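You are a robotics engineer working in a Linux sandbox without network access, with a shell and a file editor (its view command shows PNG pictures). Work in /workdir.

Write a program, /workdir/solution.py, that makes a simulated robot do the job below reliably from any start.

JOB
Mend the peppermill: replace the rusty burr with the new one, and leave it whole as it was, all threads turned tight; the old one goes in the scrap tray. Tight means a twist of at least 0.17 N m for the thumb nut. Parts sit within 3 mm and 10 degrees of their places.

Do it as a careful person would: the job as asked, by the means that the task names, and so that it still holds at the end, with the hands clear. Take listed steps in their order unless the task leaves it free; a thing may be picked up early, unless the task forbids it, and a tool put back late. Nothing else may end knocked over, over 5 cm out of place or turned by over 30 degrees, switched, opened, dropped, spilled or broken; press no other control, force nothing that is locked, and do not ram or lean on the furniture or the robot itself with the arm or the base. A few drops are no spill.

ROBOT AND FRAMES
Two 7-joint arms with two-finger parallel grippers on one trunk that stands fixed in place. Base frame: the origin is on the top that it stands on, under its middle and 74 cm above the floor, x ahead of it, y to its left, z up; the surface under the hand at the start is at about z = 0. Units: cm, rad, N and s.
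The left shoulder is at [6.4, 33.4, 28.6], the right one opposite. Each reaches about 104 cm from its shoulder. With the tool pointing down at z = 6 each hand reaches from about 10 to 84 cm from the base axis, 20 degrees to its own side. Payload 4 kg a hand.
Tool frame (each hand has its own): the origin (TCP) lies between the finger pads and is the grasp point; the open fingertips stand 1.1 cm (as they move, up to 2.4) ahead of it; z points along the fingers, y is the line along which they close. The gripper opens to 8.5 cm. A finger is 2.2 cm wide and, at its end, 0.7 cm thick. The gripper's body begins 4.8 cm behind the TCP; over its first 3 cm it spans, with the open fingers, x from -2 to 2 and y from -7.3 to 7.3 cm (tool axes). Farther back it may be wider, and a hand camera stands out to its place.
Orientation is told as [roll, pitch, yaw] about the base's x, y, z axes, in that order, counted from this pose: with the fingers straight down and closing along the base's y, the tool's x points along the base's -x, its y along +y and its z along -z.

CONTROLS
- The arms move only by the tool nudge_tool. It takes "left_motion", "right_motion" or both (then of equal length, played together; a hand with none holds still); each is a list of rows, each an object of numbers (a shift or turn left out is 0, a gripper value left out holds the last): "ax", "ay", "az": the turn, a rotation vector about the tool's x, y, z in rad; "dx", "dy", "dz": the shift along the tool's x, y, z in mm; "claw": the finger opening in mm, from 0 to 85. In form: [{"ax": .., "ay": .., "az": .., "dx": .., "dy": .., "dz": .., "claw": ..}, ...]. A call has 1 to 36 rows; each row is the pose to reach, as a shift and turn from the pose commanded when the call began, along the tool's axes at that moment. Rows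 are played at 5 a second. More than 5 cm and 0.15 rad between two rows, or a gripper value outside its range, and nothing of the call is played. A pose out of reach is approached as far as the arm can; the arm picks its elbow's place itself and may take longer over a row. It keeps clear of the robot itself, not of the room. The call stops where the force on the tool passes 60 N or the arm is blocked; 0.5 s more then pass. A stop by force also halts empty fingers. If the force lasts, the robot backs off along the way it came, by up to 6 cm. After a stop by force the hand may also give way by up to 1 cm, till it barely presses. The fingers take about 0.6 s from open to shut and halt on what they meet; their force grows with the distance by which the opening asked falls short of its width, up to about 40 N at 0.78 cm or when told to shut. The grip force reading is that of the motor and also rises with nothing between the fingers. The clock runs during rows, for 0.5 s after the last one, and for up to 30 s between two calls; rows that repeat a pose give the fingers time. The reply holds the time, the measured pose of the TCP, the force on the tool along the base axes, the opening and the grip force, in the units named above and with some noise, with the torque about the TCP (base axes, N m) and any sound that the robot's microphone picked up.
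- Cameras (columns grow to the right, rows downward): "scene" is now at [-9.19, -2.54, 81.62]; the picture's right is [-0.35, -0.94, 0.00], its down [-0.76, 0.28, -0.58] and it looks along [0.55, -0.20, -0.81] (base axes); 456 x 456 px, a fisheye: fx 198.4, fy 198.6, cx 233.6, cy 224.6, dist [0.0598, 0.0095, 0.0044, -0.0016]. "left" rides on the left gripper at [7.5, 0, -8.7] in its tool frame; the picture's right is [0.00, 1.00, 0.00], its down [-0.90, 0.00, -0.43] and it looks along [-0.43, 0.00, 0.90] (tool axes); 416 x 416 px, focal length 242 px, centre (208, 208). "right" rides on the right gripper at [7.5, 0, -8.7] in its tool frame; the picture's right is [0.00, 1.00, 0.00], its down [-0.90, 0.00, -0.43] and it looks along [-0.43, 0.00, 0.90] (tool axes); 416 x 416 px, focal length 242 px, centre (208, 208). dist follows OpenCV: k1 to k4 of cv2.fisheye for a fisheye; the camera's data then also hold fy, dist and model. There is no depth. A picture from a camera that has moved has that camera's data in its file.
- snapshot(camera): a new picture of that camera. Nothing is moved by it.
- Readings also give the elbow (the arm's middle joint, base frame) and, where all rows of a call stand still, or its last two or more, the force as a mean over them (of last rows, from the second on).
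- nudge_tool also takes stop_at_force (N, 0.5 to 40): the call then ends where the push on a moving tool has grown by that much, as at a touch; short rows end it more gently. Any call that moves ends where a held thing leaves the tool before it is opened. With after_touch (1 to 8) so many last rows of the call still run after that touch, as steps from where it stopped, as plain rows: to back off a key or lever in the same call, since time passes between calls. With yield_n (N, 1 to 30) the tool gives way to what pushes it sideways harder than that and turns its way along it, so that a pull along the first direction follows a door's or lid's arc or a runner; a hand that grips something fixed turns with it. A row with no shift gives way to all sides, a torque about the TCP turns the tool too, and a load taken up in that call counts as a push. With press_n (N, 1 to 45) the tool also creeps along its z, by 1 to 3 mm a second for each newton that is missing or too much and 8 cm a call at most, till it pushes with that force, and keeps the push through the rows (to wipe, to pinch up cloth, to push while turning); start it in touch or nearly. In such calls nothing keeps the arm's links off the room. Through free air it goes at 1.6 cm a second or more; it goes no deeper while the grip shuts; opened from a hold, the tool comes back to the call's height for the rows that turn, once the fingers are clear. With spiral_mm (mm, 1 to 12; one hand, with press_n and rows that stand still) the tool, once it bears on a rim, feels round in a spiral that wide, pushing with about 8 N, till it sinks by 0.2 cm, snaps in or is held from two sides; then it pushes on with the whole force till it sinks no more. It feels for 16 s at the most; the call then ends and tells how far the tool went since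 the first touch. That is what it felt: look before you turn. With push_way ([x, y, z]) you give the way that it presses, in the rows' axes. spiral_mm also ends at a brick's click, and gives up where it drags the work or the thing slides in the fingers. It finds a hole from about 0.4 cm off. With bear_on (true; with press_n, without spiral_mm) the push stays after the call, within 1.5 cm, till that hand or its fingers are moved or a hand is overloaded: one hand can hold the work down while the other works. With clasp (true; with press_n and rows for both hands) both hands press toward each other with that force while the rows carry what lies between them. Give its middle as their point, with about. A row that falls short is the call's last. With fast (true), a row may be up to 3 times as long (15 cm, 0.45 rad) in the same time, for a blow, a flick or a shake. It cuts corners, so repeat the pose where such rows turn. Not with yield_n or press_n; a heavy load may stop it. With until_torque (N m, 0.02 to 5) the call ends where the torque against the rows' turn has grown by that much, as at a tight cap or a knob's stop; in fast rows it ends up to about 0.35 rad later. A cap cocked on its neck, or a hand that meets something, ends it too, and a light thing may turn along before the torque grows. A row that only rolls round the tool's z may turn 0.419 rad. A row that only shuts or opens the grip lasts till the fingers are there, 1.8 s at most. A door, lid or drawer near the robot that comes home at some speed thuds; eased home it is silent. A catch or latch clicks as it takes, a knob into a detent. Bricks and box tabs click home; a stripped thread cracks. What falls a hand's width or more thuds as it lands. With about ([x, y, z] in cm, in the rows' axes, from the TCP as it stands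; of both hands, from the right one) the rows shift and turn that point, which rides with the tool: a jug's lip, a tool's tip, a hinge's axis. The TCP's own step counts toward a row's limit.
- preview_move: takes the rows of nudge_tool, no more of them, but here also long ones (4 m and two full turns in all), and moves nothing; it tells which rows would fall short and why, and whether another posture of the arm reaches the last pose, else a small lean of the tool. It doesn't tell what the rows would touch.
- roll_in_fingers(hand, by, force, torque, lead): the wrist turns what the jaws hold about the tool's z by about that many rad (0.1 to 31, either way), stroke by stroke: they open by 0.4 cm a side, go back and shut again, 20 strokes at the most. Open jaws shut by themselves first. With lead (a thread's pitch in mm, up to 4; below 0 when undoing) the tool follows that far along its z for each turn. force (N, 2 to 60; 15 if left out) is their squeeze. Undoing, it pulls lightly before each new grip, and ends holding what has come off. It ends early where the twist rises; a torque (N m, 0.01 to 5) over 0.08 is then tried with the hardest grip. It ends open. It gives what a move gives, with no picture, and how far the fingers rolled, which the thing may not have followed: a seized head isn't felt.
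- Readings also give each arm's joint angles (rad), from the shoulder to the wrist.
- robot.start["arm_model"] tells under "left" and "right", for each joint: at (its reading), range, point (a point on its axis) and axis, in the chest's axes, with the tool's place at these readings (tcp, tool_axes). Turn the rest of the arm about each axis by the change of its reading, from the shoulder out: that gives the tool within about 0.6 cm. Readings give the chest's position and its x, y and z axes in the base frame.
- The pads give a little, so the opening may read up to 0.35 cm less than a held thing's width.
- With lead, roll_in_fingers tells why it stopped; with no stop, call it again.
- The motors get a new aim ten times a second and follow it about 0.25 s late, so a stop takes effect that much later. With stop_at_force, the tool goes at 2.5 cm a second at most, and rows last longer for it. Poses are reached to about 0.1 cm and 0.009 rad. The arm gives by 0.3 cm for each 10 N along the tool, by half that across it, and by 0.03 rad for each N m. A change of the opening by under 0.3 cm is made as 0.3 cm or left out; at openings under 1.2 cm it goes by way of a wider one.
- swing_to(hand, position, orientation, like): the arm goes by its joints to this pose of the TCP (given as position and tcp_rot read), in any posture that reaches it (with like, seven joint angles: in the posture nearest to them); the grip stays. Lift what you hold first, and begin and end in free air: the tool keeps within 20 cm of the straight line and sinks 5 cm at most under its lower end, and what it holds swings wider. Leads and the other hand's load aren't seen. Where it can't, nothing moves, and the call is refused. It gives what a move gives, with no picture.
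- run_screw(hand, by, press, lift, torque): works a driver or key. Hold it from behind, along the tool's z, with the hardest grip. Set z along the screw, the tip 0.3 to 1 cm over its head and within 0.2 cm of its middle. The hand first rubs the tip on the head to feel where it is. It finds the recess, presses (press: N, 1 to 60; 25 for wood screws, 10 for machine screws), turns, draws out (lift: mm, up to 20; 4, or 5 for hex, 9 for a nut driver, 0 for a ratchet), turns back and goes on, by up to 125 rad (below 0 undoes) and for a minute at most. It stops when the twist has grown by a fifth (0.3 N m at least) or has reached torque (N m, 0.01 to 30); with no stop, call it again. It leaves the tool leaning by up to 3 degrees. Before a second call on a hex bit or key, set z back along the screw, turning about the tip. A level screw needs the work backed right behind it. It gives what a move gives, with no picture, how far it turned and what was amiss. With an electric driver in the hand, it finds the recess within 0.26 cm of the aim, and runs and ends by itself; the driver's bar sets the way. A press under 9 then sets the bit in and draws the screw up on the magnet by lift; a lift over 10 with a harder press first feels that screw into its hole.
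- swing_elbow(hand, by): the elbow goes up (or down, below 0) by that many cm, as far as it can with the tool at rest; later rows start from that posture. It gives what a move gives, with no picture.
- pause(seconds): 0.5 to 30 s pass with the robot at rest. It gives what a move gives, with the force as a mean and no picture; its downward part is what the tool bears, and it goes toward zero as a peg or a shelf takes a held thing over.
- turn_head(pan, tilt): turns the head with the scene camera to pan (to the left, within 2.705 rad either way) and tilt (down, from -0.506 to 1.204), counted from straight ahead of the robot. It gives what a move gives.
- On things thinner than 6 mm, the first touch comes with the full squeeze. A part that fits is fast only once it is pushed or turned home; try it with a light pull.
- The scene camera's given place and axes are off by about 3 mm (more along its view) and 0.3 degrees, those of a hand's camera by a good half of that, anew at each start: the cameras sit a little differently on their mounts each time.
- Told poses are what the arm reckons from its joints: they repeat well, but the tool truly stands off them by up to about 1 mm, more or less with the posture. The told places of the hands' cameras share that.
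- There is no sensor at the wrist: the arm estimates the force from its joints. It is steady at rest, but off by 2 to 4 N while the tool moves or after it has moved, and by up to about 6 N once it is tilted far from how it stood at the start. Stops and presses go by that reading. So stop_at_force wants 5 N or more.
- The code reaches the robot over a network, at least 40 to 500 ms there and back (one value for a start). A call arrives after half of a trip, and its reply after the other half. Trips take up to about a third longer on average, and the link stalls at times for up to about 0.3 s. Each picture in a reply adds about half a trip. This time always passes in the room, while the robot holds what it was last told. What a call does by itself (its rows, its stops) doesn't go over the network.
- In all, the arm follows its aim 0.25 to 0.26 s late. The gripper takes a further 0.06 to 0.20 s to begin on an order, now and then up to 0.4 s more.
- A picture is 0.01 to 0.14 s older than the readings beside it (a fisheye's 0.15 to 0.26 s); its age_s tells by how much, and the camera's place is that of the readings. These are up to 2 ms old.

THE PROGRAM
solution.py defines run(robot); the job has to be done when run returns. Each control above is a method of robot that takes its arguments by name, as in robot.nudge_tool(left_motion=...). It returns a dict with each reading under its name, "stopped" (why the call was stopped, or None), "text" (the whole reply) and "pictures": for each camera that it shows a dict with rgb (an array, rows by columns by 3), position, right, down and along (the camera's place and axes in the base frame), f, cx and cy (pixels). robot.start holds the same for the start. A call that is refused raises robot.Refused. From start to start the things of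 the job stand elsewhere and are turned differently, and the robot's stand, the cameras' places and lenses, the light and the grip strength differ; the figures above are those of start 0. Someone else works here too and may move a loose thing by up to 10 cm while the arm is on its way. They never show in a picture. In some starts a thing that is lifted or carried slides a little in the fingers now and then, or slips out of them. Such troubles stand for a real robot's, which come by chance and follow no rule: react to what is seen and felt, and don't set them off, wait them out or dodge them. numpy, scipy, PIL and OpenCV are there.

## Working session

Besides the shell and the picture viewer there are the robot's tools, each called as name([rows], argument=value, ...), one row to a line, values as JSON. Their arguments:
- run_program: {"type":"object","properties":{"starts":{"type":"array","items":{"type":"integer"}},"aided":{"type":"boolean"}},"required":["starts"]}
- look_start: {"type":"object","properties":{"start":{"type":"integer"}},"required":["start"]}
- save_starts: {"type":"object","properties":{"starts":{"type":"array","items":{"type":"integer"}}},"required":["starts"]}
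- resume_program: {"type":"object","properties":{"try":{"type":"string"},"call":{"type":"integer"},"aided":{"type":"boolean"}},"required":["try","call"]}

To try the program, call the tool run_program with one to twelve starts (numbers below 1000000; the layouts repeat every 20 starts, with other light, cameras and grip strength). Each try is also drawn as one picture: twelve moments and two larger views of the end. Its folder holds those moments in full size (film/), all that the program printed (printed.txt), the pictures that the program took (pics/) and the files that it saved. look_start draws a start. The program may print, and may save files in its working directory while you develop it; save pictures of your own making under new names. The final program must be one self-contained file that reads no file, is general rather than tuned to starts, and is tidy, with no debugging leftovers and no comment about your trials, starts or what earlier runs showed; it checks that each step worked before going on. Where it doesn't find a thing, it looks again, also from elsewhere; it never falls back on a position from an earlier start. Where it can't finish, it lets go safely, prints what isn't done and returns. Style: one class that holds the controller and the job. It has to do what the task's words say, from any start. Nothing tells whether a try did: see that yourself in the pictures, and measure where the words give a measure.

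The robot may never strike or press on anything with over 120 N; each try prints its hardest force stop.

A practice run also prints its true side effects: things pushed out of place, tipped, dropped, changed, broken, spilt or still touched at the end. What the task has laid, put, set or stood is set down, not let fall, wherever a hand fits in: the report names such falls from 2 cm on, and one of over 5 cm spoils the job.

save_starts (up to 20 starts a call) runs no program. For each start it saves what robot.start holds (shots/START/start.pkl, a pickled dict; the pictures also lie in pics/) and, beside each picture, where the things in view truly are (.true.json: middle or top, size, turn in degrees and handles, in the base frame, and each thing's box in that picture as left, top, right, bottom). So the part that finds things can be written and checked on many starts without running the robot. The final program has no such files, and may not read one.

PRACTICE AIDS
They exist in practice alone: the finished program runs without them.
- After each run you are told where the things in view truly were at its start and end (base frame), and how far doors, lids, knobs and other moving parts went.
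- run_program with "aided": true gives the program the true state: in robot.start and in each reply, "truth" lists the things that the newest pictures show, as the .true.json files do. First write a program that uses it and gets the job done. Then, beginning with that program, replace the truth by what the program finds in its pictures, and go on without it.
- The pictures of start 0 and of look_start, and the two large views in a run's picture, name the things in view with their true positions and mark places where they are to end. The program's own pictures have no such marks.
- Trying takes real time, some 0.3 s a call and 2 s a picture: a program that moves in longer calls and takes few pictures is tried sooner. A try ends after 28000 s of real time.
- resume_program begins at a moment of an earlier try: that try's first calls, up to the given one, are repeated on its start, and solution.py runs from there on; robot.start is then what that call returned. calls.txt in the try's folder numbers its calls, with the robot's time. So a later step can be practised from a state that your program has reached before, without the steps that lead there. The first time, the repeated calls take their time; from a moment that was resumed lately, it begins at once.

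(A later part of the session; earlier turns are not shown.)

```bash
cd /workdir && sed -n 830,1260p core.py
```

```text
                    knob = spot + KNOB_REACH * np.array([math.cos(yaw + load['turn']), math.sin(yaw + load['turn'])])
                    if name != 'crank' or self.room_at(knob) > 3.5:
                        pose = self.tool_pose(hand, [*spot, 0], yaw, part['tilt'], load['offset'])
                        options += self.goal(hand, [self.raised(pose, 4), pose], part['claw'] + 0.6, load, [], cost)
                goals += sorted(options, key=lambda goal: goal[1] + abs(goal[0][0][3] - self.yaw[hand]) / 0.9)[:2]
        return goals

    def room_at(self, points, skip=None):
        """How much bare table lies round points."""
        room = self.on_map(1, np.atleast_2d(points))
        known = [solid for name in self.things if name != skip and not (self.held and name == self.held['name'])
                 for solid in self.solids(name)]
        for solid in STAND + self.blocked + known:
            if solid.bottom < 10:
                room = np.minimum(room, self.beside(solid, np.atleast_2d(points)))
        return room

    def free_spots(self, hand, name):
        """Spots on the bare table, near the mill and out of the way of the burr and the tray, with their costs."""
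        points = self.ground[::3, ::3, :2].reshape(-1, 2)
        room = self.room_at(points, name) - PARTS[name]['radius']
        from_mill = np.linalg.norm(points - self.things['mill'][:2], axis=1)
        from_shoulder = np.linalg.norm(points - SHOULDER[:2] * [1, SIDE[hand]], axis=1)
        cost = from_mill / 8 + 1.2 * np.maximum(5.5 - room, 0) + 0.4 * np.maximum(9 - self.on_map(0, points), 0)
        cost += 0.4 * np.maximum(np.abs(from_shoulder - 50) - 14, 0) + 0.3 * np.maximum(from_mill - 28, 0)
        for other in ('new burr', 'tray'):
            keep_off = 21 if name == 'barrel' else 14
            cost += 0.5 * np.maximum(keep_off - np.linalg.norm(points - self.things[other][:2], axis=1), 0)
        cost[(room < 2.2) | (from_shoulder < 27) | (from_shoulder > 70)] = np.inf
        spots = []
        while len(spots) < 16 and np.isfinite(cost.min()):
            best = cost.argmin()
            spots.append((points[best], cost[best]))
            cost[np.linalg.norm(points - points[best], axis=1) < 3.5] = np.inf
        return spots

    def load_of(self, name, pose):
        """How a part lies in a hand that grips it at a pose."""
        where = self.things[name]
        return dict(name=name, offset=self.axes(pose).T @ (where[:3] - pose[:3]), turn=where[3] - pose[3])

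    def lifted(self, name, grip):
        return self.raised(grip, SHAFT_TOP + 2.5 - self.things[name][2] if self.on_mill(name) else 4)

    def plan_fetch(self, name, target):
        """Chooses a hand and a grip that serve both for taking a part and for putting it down."""
        for room, hand in itertools.product((0.6, -0.5), sorted(SIDE, key=lambda h: h != self.hand)):
            goals = self.grip_goals(hand, name, room)
            if goals and hand != self.hand:
                self.park(self.hand)
                self.hand = hand
                if hand not in self.lens_shift:
                    self.calibrate(list(self.circle(self.things['mill'])))
                    goals = self.grip_goals(hand, name, room)
            for _ in range(3):
                found = self.find_way(hand, goals, WIDE)
                if not found:
                    break
                way, (_, grip) = found
                load = self.load_of(name, grip)
                lead = [*way, grip, self.lifted(name, grip)]
                if self.find_way(hand, self.put_goals(hand, load, target), PARTS[name]['width'], load, lead):
                    return way, grip
                goals = [goal for goal in goals if goal[0][1] is not grip]
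        return None

    # ---------------------------------------------------------------- taking and putting

    def feel_down(self, to, force=6.0, step=0.45):
        """Sinks gently till the hand touches something or its TCP is at this height; gives the height reached."""
        pose = self.pose(self.hand)
        self.move(self.hand, self.raised(pose, to - pose[2]), step=step, stop_at_force=force)
        return self.state[self.hand + '_position'][2]

    def rise(self, by, step=3.0, **options):
        return self.move(self.hand, self.raised(self.pose(self.hand), by), step=step, **options)

    def holding(self):
        """Whether the fingers still have the part; notes where it is, or was last."""
        if self.held:
            name, (place, frame) = self.held['name'], self.measured(self.hand)
            self.things[name] = np.array([*(place + frame @ self.held['offset']), self.yaw[self.hand] + self.held['turn']])
            if abs(self.state[self.hand + '_gripper_width'] - PARTS[name]['width']) > 0.6:
                self.log('LOST', name)
                self.held = None
        return self.held is not None

    def take(self, name, target):
        """Grips a part where it is and lifts it; tells whether it is in the hand."""
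        part = PARTS[name]
        plan = self.plan_fetch(name, target)
        if not plan:
            raise RuntimeError(f'neither hand finds a way to move the {name}')
        hand, (way, grip) = self.hand, plan
        if self.claw[hand] < WIDE - 0.1:
            self.set_claw(hand, WIDE)
        if not self.follow(hand, way):
            return False
        self.lift_elbow(hand)
        expected = self.things[name].copy()
        if not self.spot(name):
            return False
        mounted = self.on_mill(name)
        grip = self.grip_pose(hand, name, self.things[name], grip[3] + (name == 'crank') * (self.things[name] - expected)[3])
        above = SHAFT_TOP + 3.5 if part['tilt'] and mounted else self.things[name][2] + part['height'] + 3.2
        self.move(hand, self.raised(grip, above - grip[2]), step=1.5, claw=part['claw'])
        if part['tilt']:
            self.feel_down(grip[2] + 0.4, force=9)
            floor = self.feel_down(grip[2] - 0.6, force=5, step=0.12)
            arrived = abs(floor + 0.2 - grip[2]) < 0.45
            self.rise(floor + 0.2 - self.pose(hand)[2])
        else:
            arrived = self.feel_down(grip[2], force=9) < grip[2] + 0.25
        if arrived:
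            if name == 'nut' and mounted:
                self.unscrew()
            else:
                # The fingers reach past the cover; they must not close on the barrel under it.
                self.set_claw(hand, part['width'] - 0.4 if name == 'cover' and mounted else 0)
            self.held = self.load_of(name, np.array([*self.measured(hand)[0], *self.pose(hand)[3:]]))
            self.held['offset'][1] = 0
            if name == 'nut':
                self.held['offset'][2] = part['grip']
        if not self.holding():
            self.set_claw(hand, part['claw'] + 0.8)
            self.rise(above + 3 - self.pose(hand)[2])
            return False
        c, s = math.cos(grip[3]), math.sin(grip[3])
        self.check_load(self.look(hand), [[0.8 * c, 0.8 * s, 0, 0], [-0.3 * s, 0.3 * c, 0, 0]])
        self.rise(SHAFT_TOP + 2.5 - self.things[name][2] if mounted else 4, step=1.0)
        if self.claw[hand]:
            self.set_claw(hand, 0)
        return self.holding()

    def check_load(self, view, freedoms, least=0.0):
        """Notes how the held part truly lies in the fingers, if it is off along these freedoms by the least that counts."""
        name = self.held['name']
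        pose, score = self.refine([view], LOOKS[name], self.things[name], freedoms)
        shift = (pose - self.things[name])[:3]
        self.log('  load', name, np.round(self.aim[self.hand][1].T @ shift, 2), round(score, 2))
        if score > 0.25 and np.linalg.norm(shift) > least:
            self.held['offset'] += self.aim[self.hand][1].T @ shift
            self.holding()

    def bring(self, target):
        """Carries the held part to hang over its target; tells whether it hangs there."""
        for _ in range(5):
            goals = self.put_goals(self.hand, self.held, target)
            found = self.find_way(self.hand, goals, self.state[self.hand + '_gripper_width'], self.held)
            if not found:
                return False
            arrived = self.follow(self.hand, found[0])
            if not self.holding():
                return False
            if arrived:
                self.lift_elbow(self.hand)
                view = self.look(self.hand)
                if self.held:
                    self.check_load(view, [[0, 0, 0.8, 0]], least=0.2)
                    if target == 'table' or self.track(target, view):
                        return True
                    self.look_about(target)
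                if not self.holding():
                    return False
        return False

    def release(self):
        """Lets go of the part where it stands, and backs off upward."""
        name, self.held = self.held['name'], None
        part = PARTS[name]
        self.set_claw(self.hand, part['claw'])
        top = max(self.things[name][2] + part['height'], SHAFT_TOP if self.on_mill(name) else 0)
        self.rise(top + 3.5 - self.pose(self.hand)[2], step=1.5)
        self.rise(3, claw=WIDE)

    def set_down(self, target):
        """Stands the held part on the table or in the tray; tells whether it is seen there."""
        name = self.held['name']
        for _ in range(3):
            if not self.bring(target):
                return False
            start = self.pose(self.hand)[2]
            rest = start - self.things[name][2] + (TRAY_FLOOR if target == 'tray' else 0)
            self.rise(rest + 2.5 - start)
            height = self.feel_down(rest - 1.0, step=0.3)
            if not self.holding():
                return False
            if height < rest + 0.8:
                self.release()
                return self.spot(name)
            self.blocked.append(Solid(*self.things[name][:2], 3, 0, self.things[name][2]))
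            self.rise(start - height)
        return False

    def mount(self):
        """Threads the held part onto the shaft and lets it go on its seat; tells whether it is seen on the mill."""
        name, hand = self.held['name'], self.hand
        if not self.bring('mill'):
            return False
        mill, pose = self.things['mill'], self.pose(hand)
        seat = np.array([*mill[:2], PARTS[name]['seat']])
        swing = math.remainder(mill[3] - self.things[name][3], math.tau) if name == 'crank' else 0
        pose = self.tool_pose(hand, seat, pose[3] + swing, pose[4], self.held['offset'])
        rest = pose[2] + (PITCH * THREAD / math.tau if name == 'nut' else 0)
        self.move(hand, self.raised(pose, SHAFT_TOP + 1.0 - seat[2]), step=1.0)
        for attempt in range(4):
            if attempt:
                way = self.aim[hand][1].T @ [0, 0, -1]
                self.call('nudge_tool', **{hand + '_motion': [{}] * 2}, press_n=6, spiral_mm=4, push_way=way.tolist())
                self.resync(hand)
            short = self.feel_down(rest - 0.7, force=5) - rest
            self.log('MOUNT', name, round(short, 2))
            if not self.holding():
                return False
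            if short < 0.3 and (name != 'nut' or self.catch_thread()):
                break
        else:
            # A part that hangs on the shaft is safe to let go, and the picture tells whether it is home.
            if name == 'nut' or short > 0.9:
                self.rise(SHAFT_TOP + 2.5 - self.things[name][2], step=1.0)
                return False
        if name == 'nut':
            self.tight = self.tighten()
        self.release()
        return self.spot(name)

    def roll(self, to, pitch=0.0):
        """Rolls the upright hand to a yaw, rising or sinking with a thread; gives the angle turned."""
        pose = self.pose(self.hand)
        turn = to - pose[3]
        steps = np.linspace(0, -turn, 2 + int(abs(turn) / 0.4))[1:]
        rows = [dict(az=float(step), dz=float(10 * pitch * step / math.tau)) for step in steps]
        reply = self.call('nudge_tool', **{self.hand + '_motion': rows})
        end = pose + [0, 0, pitch * turn / math.tau, turn, 0]
        self.aim[self.hand], self.yaw[self.hand] = (end[:3], self.axes(end)), to
        if reply['stopped']:
            self.resync(self.hand)
        return self.yaw[self.hand] - pose[3]

    def stroke(self, way, length, grip):
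        """Turns the thumb nut with a fresh grip: off if way is 1, on if it is -1. Tells whether the fingers met it."""
        width = PARTS['nut']['width']
        end = self.bearing(self.hand, self.pose(self.hand)) + math.pi + way * STROKE / 2
        self.set_claw(self.hand, width + 1.1)
        self.roll(end - way * min(length, STROKE))
        if self.set_claw(self.hand, grip) < (grip + width) / 2 - 0.05:
            return False
        self.engaged -= self.roll(end, PITCH)
        return True

    def comes_free(self):
        """Tries the gripped thumb nut with a light pull, and sets it back if it holds."""
        rest = self.pose(self.hand)
        if self.rise(0.9, step=0.15, stop_at_force=7):
            return True
        self.move(self.hand, rest)
        return False

    def unscrew(self):
        """Turns the thumb nut off until a light pull lifts it."""
        self.tight = False
        for _ in range(18):
            if self.engaged > -0.3:
                if not self.stroke(1, STROKE, 0):
                    return
                continue
            self.set_claw(self.hand, 0)
            if self.comes_free():
                return
            self.engaged = 0.0
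        raise RuntimeError('the thumb nut does not come off')

    def catch_thread(self):
        """Turns the held thumb nut a little way on; tells whether its thread has caught."""
        start = self.pose(self.hand)
        turned = start + [0, 0, -PITCH * FIRST_TURN / math.tau, -FIRST_TURN, 0]
        turned[:3] += (self.axes(start) - self.axes(turned)) @ self.held['offset']
        self.move(self.hand, turned)
        if self.comes_free():
            self.move(self.hand, self.raised(start, 0.9))
            self.feel_down(start[2] - 0.6, force=5)
            return False
        self.engaged = FIRST_TURN
        return True

    def tighten(self):
        """Runs the thumb nut down lightly, then turns it tight and tries it once more."""
        nut = PARTS['nut']
        self.set_claw(self.hand, nut['width'] + 1.1)
        height = nut['seat'] + nut['grip'] + PITCH * (THREAD - self.engaged) / math.tau
        self.move(self.hand, [*self.things['mill'][:2], height + 0.1, self.yaw[self.hand], 0])
        while self.engaged < THREAD - 2.5:
            if not self.stroke(-1, THREAD - 1.5 - self.engaged, nut['width'] - 0.4):
                return False
        self.set_claw(self.hand, nut['width'] + 1.1)
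        self.roll(self.yaw[self.hand] + STROKE * 0.75)
        self.engaged, tight = THREAD, 0
        for _ in range(7):
            reply = self.call('roll_in_fingers', hand=self.hand, by=1.0 if tight else 10.0, force=20.0,
                              lead=10 * PITCH, torque=0.33)
            self.resync(self.hand)
            why = reply['stopped'] or ''
            tight = tight + 1 if 'torque asked' in why else 0
            if tight == 2 or 'nothing' in why:
                break
        return tight == 2

    # ---------------------------------------------------------------- the job

    def placed_right(self, name, target):
        """Whether a part was last seen as it should be: on the table, in the tray or seated on the mill."""
        if name not in self.things or self.held and self.held['name'] == name:
            return False
        where = self.things[name]
        if target != 'mill':
            return not self.on_mill(name) and self.in_tray(where) == (target == 'tray')
        askew = name == 'crank' and abs(math.remainder(where[3] - self.things['mill'][3], math.tau)) > 0.12
        return self.on_mill(name) and where[2] < PARTS[name]['seat'] + 0.1 and not askew and (name != 'nut' or self.tight)

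    def transfer(self, name, target):
        """Brings a part to the table, the tray or the mill, and finds it again whenever it gets away."""
        self.log('TRANSFER', name, target)
        for _ in range(8):
            if self.placed_right(name, target):
                break
            if self.take(name, target) and (self.mount() if target == 'mill' else self.set_down(target)):
                continue
            if self.held and self.set_down('table'):
                continue
            if self.held:
                raise RuntimeError(f'there is no way to put the {name} down')
            self.search(name)
        if not self.placed_right(name, target):
            raise RuntimeError(f'the {name} does not get to the {target}')

    def work_off(self):
        while self.steps:
            self.transfer(*self.steps[0])
            self.steps.pop(0)

    def mend(self):
        self.find_things()
        self.work_off()
        if not (self.spot('crank') and self.placed_right('crank', 'mill')):
            self.steps = [('nut', 'table'), ('crank', 'mill'), ('nut', 'mill')]
            self.work_off()

    def let_go(self):
        """Sets down what is still in the hand, and takes the hand away."""
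        if self.holding() and not self.set_down('table') and self.holding():
            self.feel_down(PARTS[self.held['name']]['grip'] - 1)
            if self.holding():
                self.release()
        if self.hand:
            self.set_claw(self.hand, WIDE)
            self.park(self.hand)

    def run(self):
        for work in (self.mend, self.let_go):
            try:
                work()
            except (RuntimeError, self.robot.Refused) as trouble:
                print(f'Stopped: {trouble}.')
        if self.steps:
            print('Not done:', ', '.join(f'{name} to the {target}' for name, target in self.steps))
        else:
            print('The mill has its new burr and is tight again; the rusty burr is in the scrap tray.')

    def log(self, *words):
        pass
```

```bash
cd /workdir && cat dev.py build.sh lg.sh ev.sh dl.sh ed.py rp.py
```

```text
import json, time, traceback
TRUE = {'nut': 'thumb nut', 'crank': 'mill crank', 'cover': 'domed cover', 'barrel': 'mill barrel', 'old burr': 'rusty burr',
        'new burr': 'new burr', 'mill': 'pepper mill base', 'tray': 'scrap tray'}


class Dev(MillMender):
    def __init__(self, robot):
        self.record = []
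        self.file = open('log.txt', 'w')
        self.known = {}
        self.tag = 'start'
        if 'left_position' not in robot.start:
            robot.start = dict(robot.pause(seconds=0.5), pictures={})
        self.truth(robot.start)
        super().__init__(robot)

    def truth(self, reply):
        T = reply.get('truth') or []
        T = T if isinstance(T, list) else T.get('things', [])
        self.now = T
        for t in T:
            o = self.known.get(t['name'])
            mine = getattr(self, 'busy', None)
            if o and hasattr(self, 'state') and t['name'] in TRUE.values() and t['name'] != TRUE.get(mine) and np.linalg.norm(np.subtract(o['centre'], t['centre'])) > 0.8:
                self.log('SHIFTED', t['name'], o['centre'], '->', t['centre'], o['yaw'], t['yaw'], 'tilt', t.get('tilt'))
            self.known[t['name']] = t

    def log(self, *words):
        print('%6.1f' % self.state['t'], *words, file=self.file, flush=True)

    def call(self, control, **a):
        rep = super().call(control, **a)
        self.truth(rep)
        h = a.get('hand') or ('left' if 'left_motion' in a else 'right' if 'right_motion' in a else self.hand or 'right')
        if control != 'turn_head':
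            extra = [ln for ln in rep['text'].split('\n') if not ln.startswith(('left_', 'right_', 't:', 'chest', 'head pan', 'stopped')) and 'joints allow' not in ln]
            o = {k: v for k, v in a.items() if not k.endswith('motion') and k != 'hand'}
            self.log('  .', control[:5], h[0], o or '', rep[h + '_position'], rep[h + '_tcp_rot'], 'F', rep[h + '_ft_force'], 'w', rep[h + '_gripper_width'],
                     'q', np.round(rep[h + '_joint angles'], 1).tolist(), 'e', np.round(rep[h + '_elbow']).tolist(), (rep['stopped'] or '').replace('stopped in row','').replace('the force on the tool changed by as much as was asked','TOUCH').split('; the comm')[0][:110], *[e[:150] for e in extra], self.inhand())
        return rep

    def look(self, camera):
        self.holding()
        rep = self.robot.snapshot(camera=camera)
        self.truth(rep)
        return self.digest(camera, rep['pictures'][camera])

    def digest(self, camera, picture):
        h = camera if camera in SIDE else 'right'
        self.log('PIC', len(self.record), self.tag)
        self.record.append(dict(camera=camera, tag=self.tag, picture=picture, truth=self.now, t=self.state['t'], held=self.held and dict(self.held), hand=self.hand,
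                                tcp=self.measured(h), width=self.state[h + '_gripper_width'], things={k: np.array(v) for k, v in self.things.items()},
                                lens=dict(self.lens_shift), state={k: v for k, v in self.state.items() if k not in ('pictures', 'truth')}))
        return super().digest(camera, picture)

    def true(self, name):
        t = self.known.get(TRUE[name])
        if name == 'mill' and not t:
            t = self.known.get('mill crank')
            if not t:
                return None
            yaw = math.radians(t['yaw'])
            return np.array([t['centre'][0] - 3.72 * math.cos(yaw), t['centre'][1] - 3.72 * math.sin(yaw), 0, yaw])
        if name == 'tray' and not t:
            t = self.known.get('mill scrap')
            return t and np.array([*t['top'][:2], 0, math.radians(t['yaw'])])
        if not t:
            return None
        yaw = math.radians(t['yaw'])
        p = np.array([*t['centre'][:2], t['foot_top_z'][0], yaw])
        if name == 'crank':
            r = 3.72 + 0.032 * t['tilt']
            p[:2] -= r * np.array([math.cos(yaw), math.sin(yaw)])
            p[2] += 0.14 * t['tilt']
        return p

    def error(self, name):
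        t = self.true(name)
        if t is None or name not in self.things:
            return np.round(self.things.get(name, 0), 2)
        e = self.things[name] - t
        e[3] = math.degrees(math.remainder(e[3], math.pi / 2 if name == 'tray' else math.tau)) * (name in ('crank', 'mill', 'tray'))
        return '%s err %s tilt %s' % (np.round(self.things[name], 2), np.round(e, 2), self.known.get(TRUE[name], {}).get('tilt'))

    def save(self):
        import pickle
        pickle.dump(self.record, open('rec.pkl', 'wb'))

    def inhand(self):
        if not getattr(self, 'held', None):
            return ''
        t = [t for t in self.now if t['name'] == TRUE[self.held['name']]]
        if not t:
            return '[?]'
        p, R = self.measured(self.hand)
        return '[in hand %s tilt %s]' % (np.round(R.T @ (self.true(self.held['name'])[:3] - p) - self.held['offset'], 2).tolist(), t[0]['tilt'])

    def find_things(self):
        super().find_things()
        for n in ('mill', 'tray', 'new burr'):
            self.log('FOUND', n, self.error(n))

    def calibrate(self, views):
        super().calibrate(views)

    def circle(self, place):
        if self.tag == 'start':
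            self.tag = 'mill'
        return super().circle(place)

    def spot(self, name):
        self.tag = 'spot ' + name
        ok = super().spot(name)
        self.log('SPOT', name, ok, self.error(name), '| mill', self.error('mill') if self.on_mill(name) else '')
        return ok

    def search(self, name):
        self.tag = 'search ' + name
        self.log('SEARCH', name)
        self.events.append('search ' + name)
        super().search(name)
        self.log('SEARCHED', name, self.error(name))

    def bring(self, target):
        self.tag = 'over %s %s' % (target, self.held['name'])
        ok = super().bring(target)
        self.log('OVER', target, ok, self.inhand(), self.error(target) if target != 'table' else '')
        return ok

    def transfer(self, name, target):
        self.busy = name
        super().transfer(name, target)

    events = []


def run(robot):
    np.set_printoptions(suppress=True, linewidth=200)
    m = Dev(robot)
    t0 = time.time()
    try:
        m.run()
    except Exception:
        print(traceback.format_exc()[-900:])
    finally:
        m.save()
        print('real', round(time.time() - t0), 'cpu', round(time.process_time()), m.events)
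cat core.py dev.py > solution.py && python3 -c "import ast;ast.parse(open('solution.py').read())" && python3 -m pyflakes solution.py 2>/dev/null
# usage: lg.sh run  -> the events of a run
grep -v '^ *[0-9.]*   \. \|PIC\|   fit ' runs/$1/log.txt | cut -c1-${2:-170}
# usage: ev.sh run t0 t1
awk -v a=${2:-0} -v b=${3:-9999} '$1>=a && $1<=b' runs/$1/log.txt | grep -v '^ *[0-9.]*   \. \|PIC\|   fit \|mounted?\|  load' | sed -e 's/  */ /g' -e 's/| mill.*//' | cut -c1-${4:-140}
# usage: dl.sh run t0 t1 -> the calls between two times
awk -v a=$2 -v b=$3 '$1>=a && $1<=b' runs/$1/log.txt | sed -e 's/ q \[[^]]*\] e \[[^]]*\]//' -e 's/  */ /g' | cut -c1-${4:-200}
class Ed:
    def __init__(s,f): s.f=f; s.s=open(f).read()
    def rep(s,a,b):
        assert s.s.count(a)==1,(s.s.count(a),a); s.s=s.s.replace(a,b)
    def cut(s,a,b,new):
        i=s.s.index(a); j=s.s.index(b,i) if b else len(s.s); s.s=s.s[:i]+new+s.s[j:]
    def save(s): open(s.f,'w').write(s.s)
"""replay helpers for new-style records"""
from ds import *
import time
np.set_printoptions(suppress=True,linewidth=200)
def at(r,m=None):
    m=m or make(); m.chart=lambda *a:None
    m.state=r['state']; m.lens_shift=dict(r['lens']); m.things={k:v.copy() for k,v in r['things'].items()}; m.held=r['held'] and dict(r['held']); m.hand=r['hand']
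    for h in SIDE: m.resync(h)
    return m,m.digest(r['camera'],r['picture'])
def overlay(m,v,items,centre,half=60,zoom=4):
    c=m.project(v,centre)[0].astype(int); x0,y0=np.clip(c-half,0,416-2*half)
    im=cv2.resize(v['rgb'][y0:y0+2*half,x0:x0+2*half],None,fx=zoom,fy=zoom,interpolation=cv2.INTER_CUBIC)
    for lumps,pose,col in items:
        e=m.probes(v,lumps,pose)[0]
        for p in m.project(v,m.placed(e,pose))[0]:
            cv2.circle(im,tuple(np.round((p-[x0,y0]+0.5)*zoom-0.5).astype(int).tolist()),1,col,-1)
    return im
def full(run,upto=None):
    """state and map as at a record"""
    recs=load(run); m=make(); m.log=lambda *a:None
    for r in recs[:upto]:
        m.state=r['state']; m.lens_shift=dict(r['lens']); m.things={k:v.copy() for k,v in r['things'].items()}; m.held=r['held'] and dict(r['held']); m.hand=r['hand']
        for h in SIDE: m.resync(h)
        v=m.digest(r['camera'],r['picture'])
    m.maps=None
    return m,v,recs
```

```bash
cd /workdir && sh build.sh; ls runs | tail -15
```

```text
024_start218
025_start213
026_start213
027_start216
027_start300
027_start301
027_start302
027_start303
027_start304
027_start305
027_start306
027_start307
027_start309
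027_start310
027_start317
```

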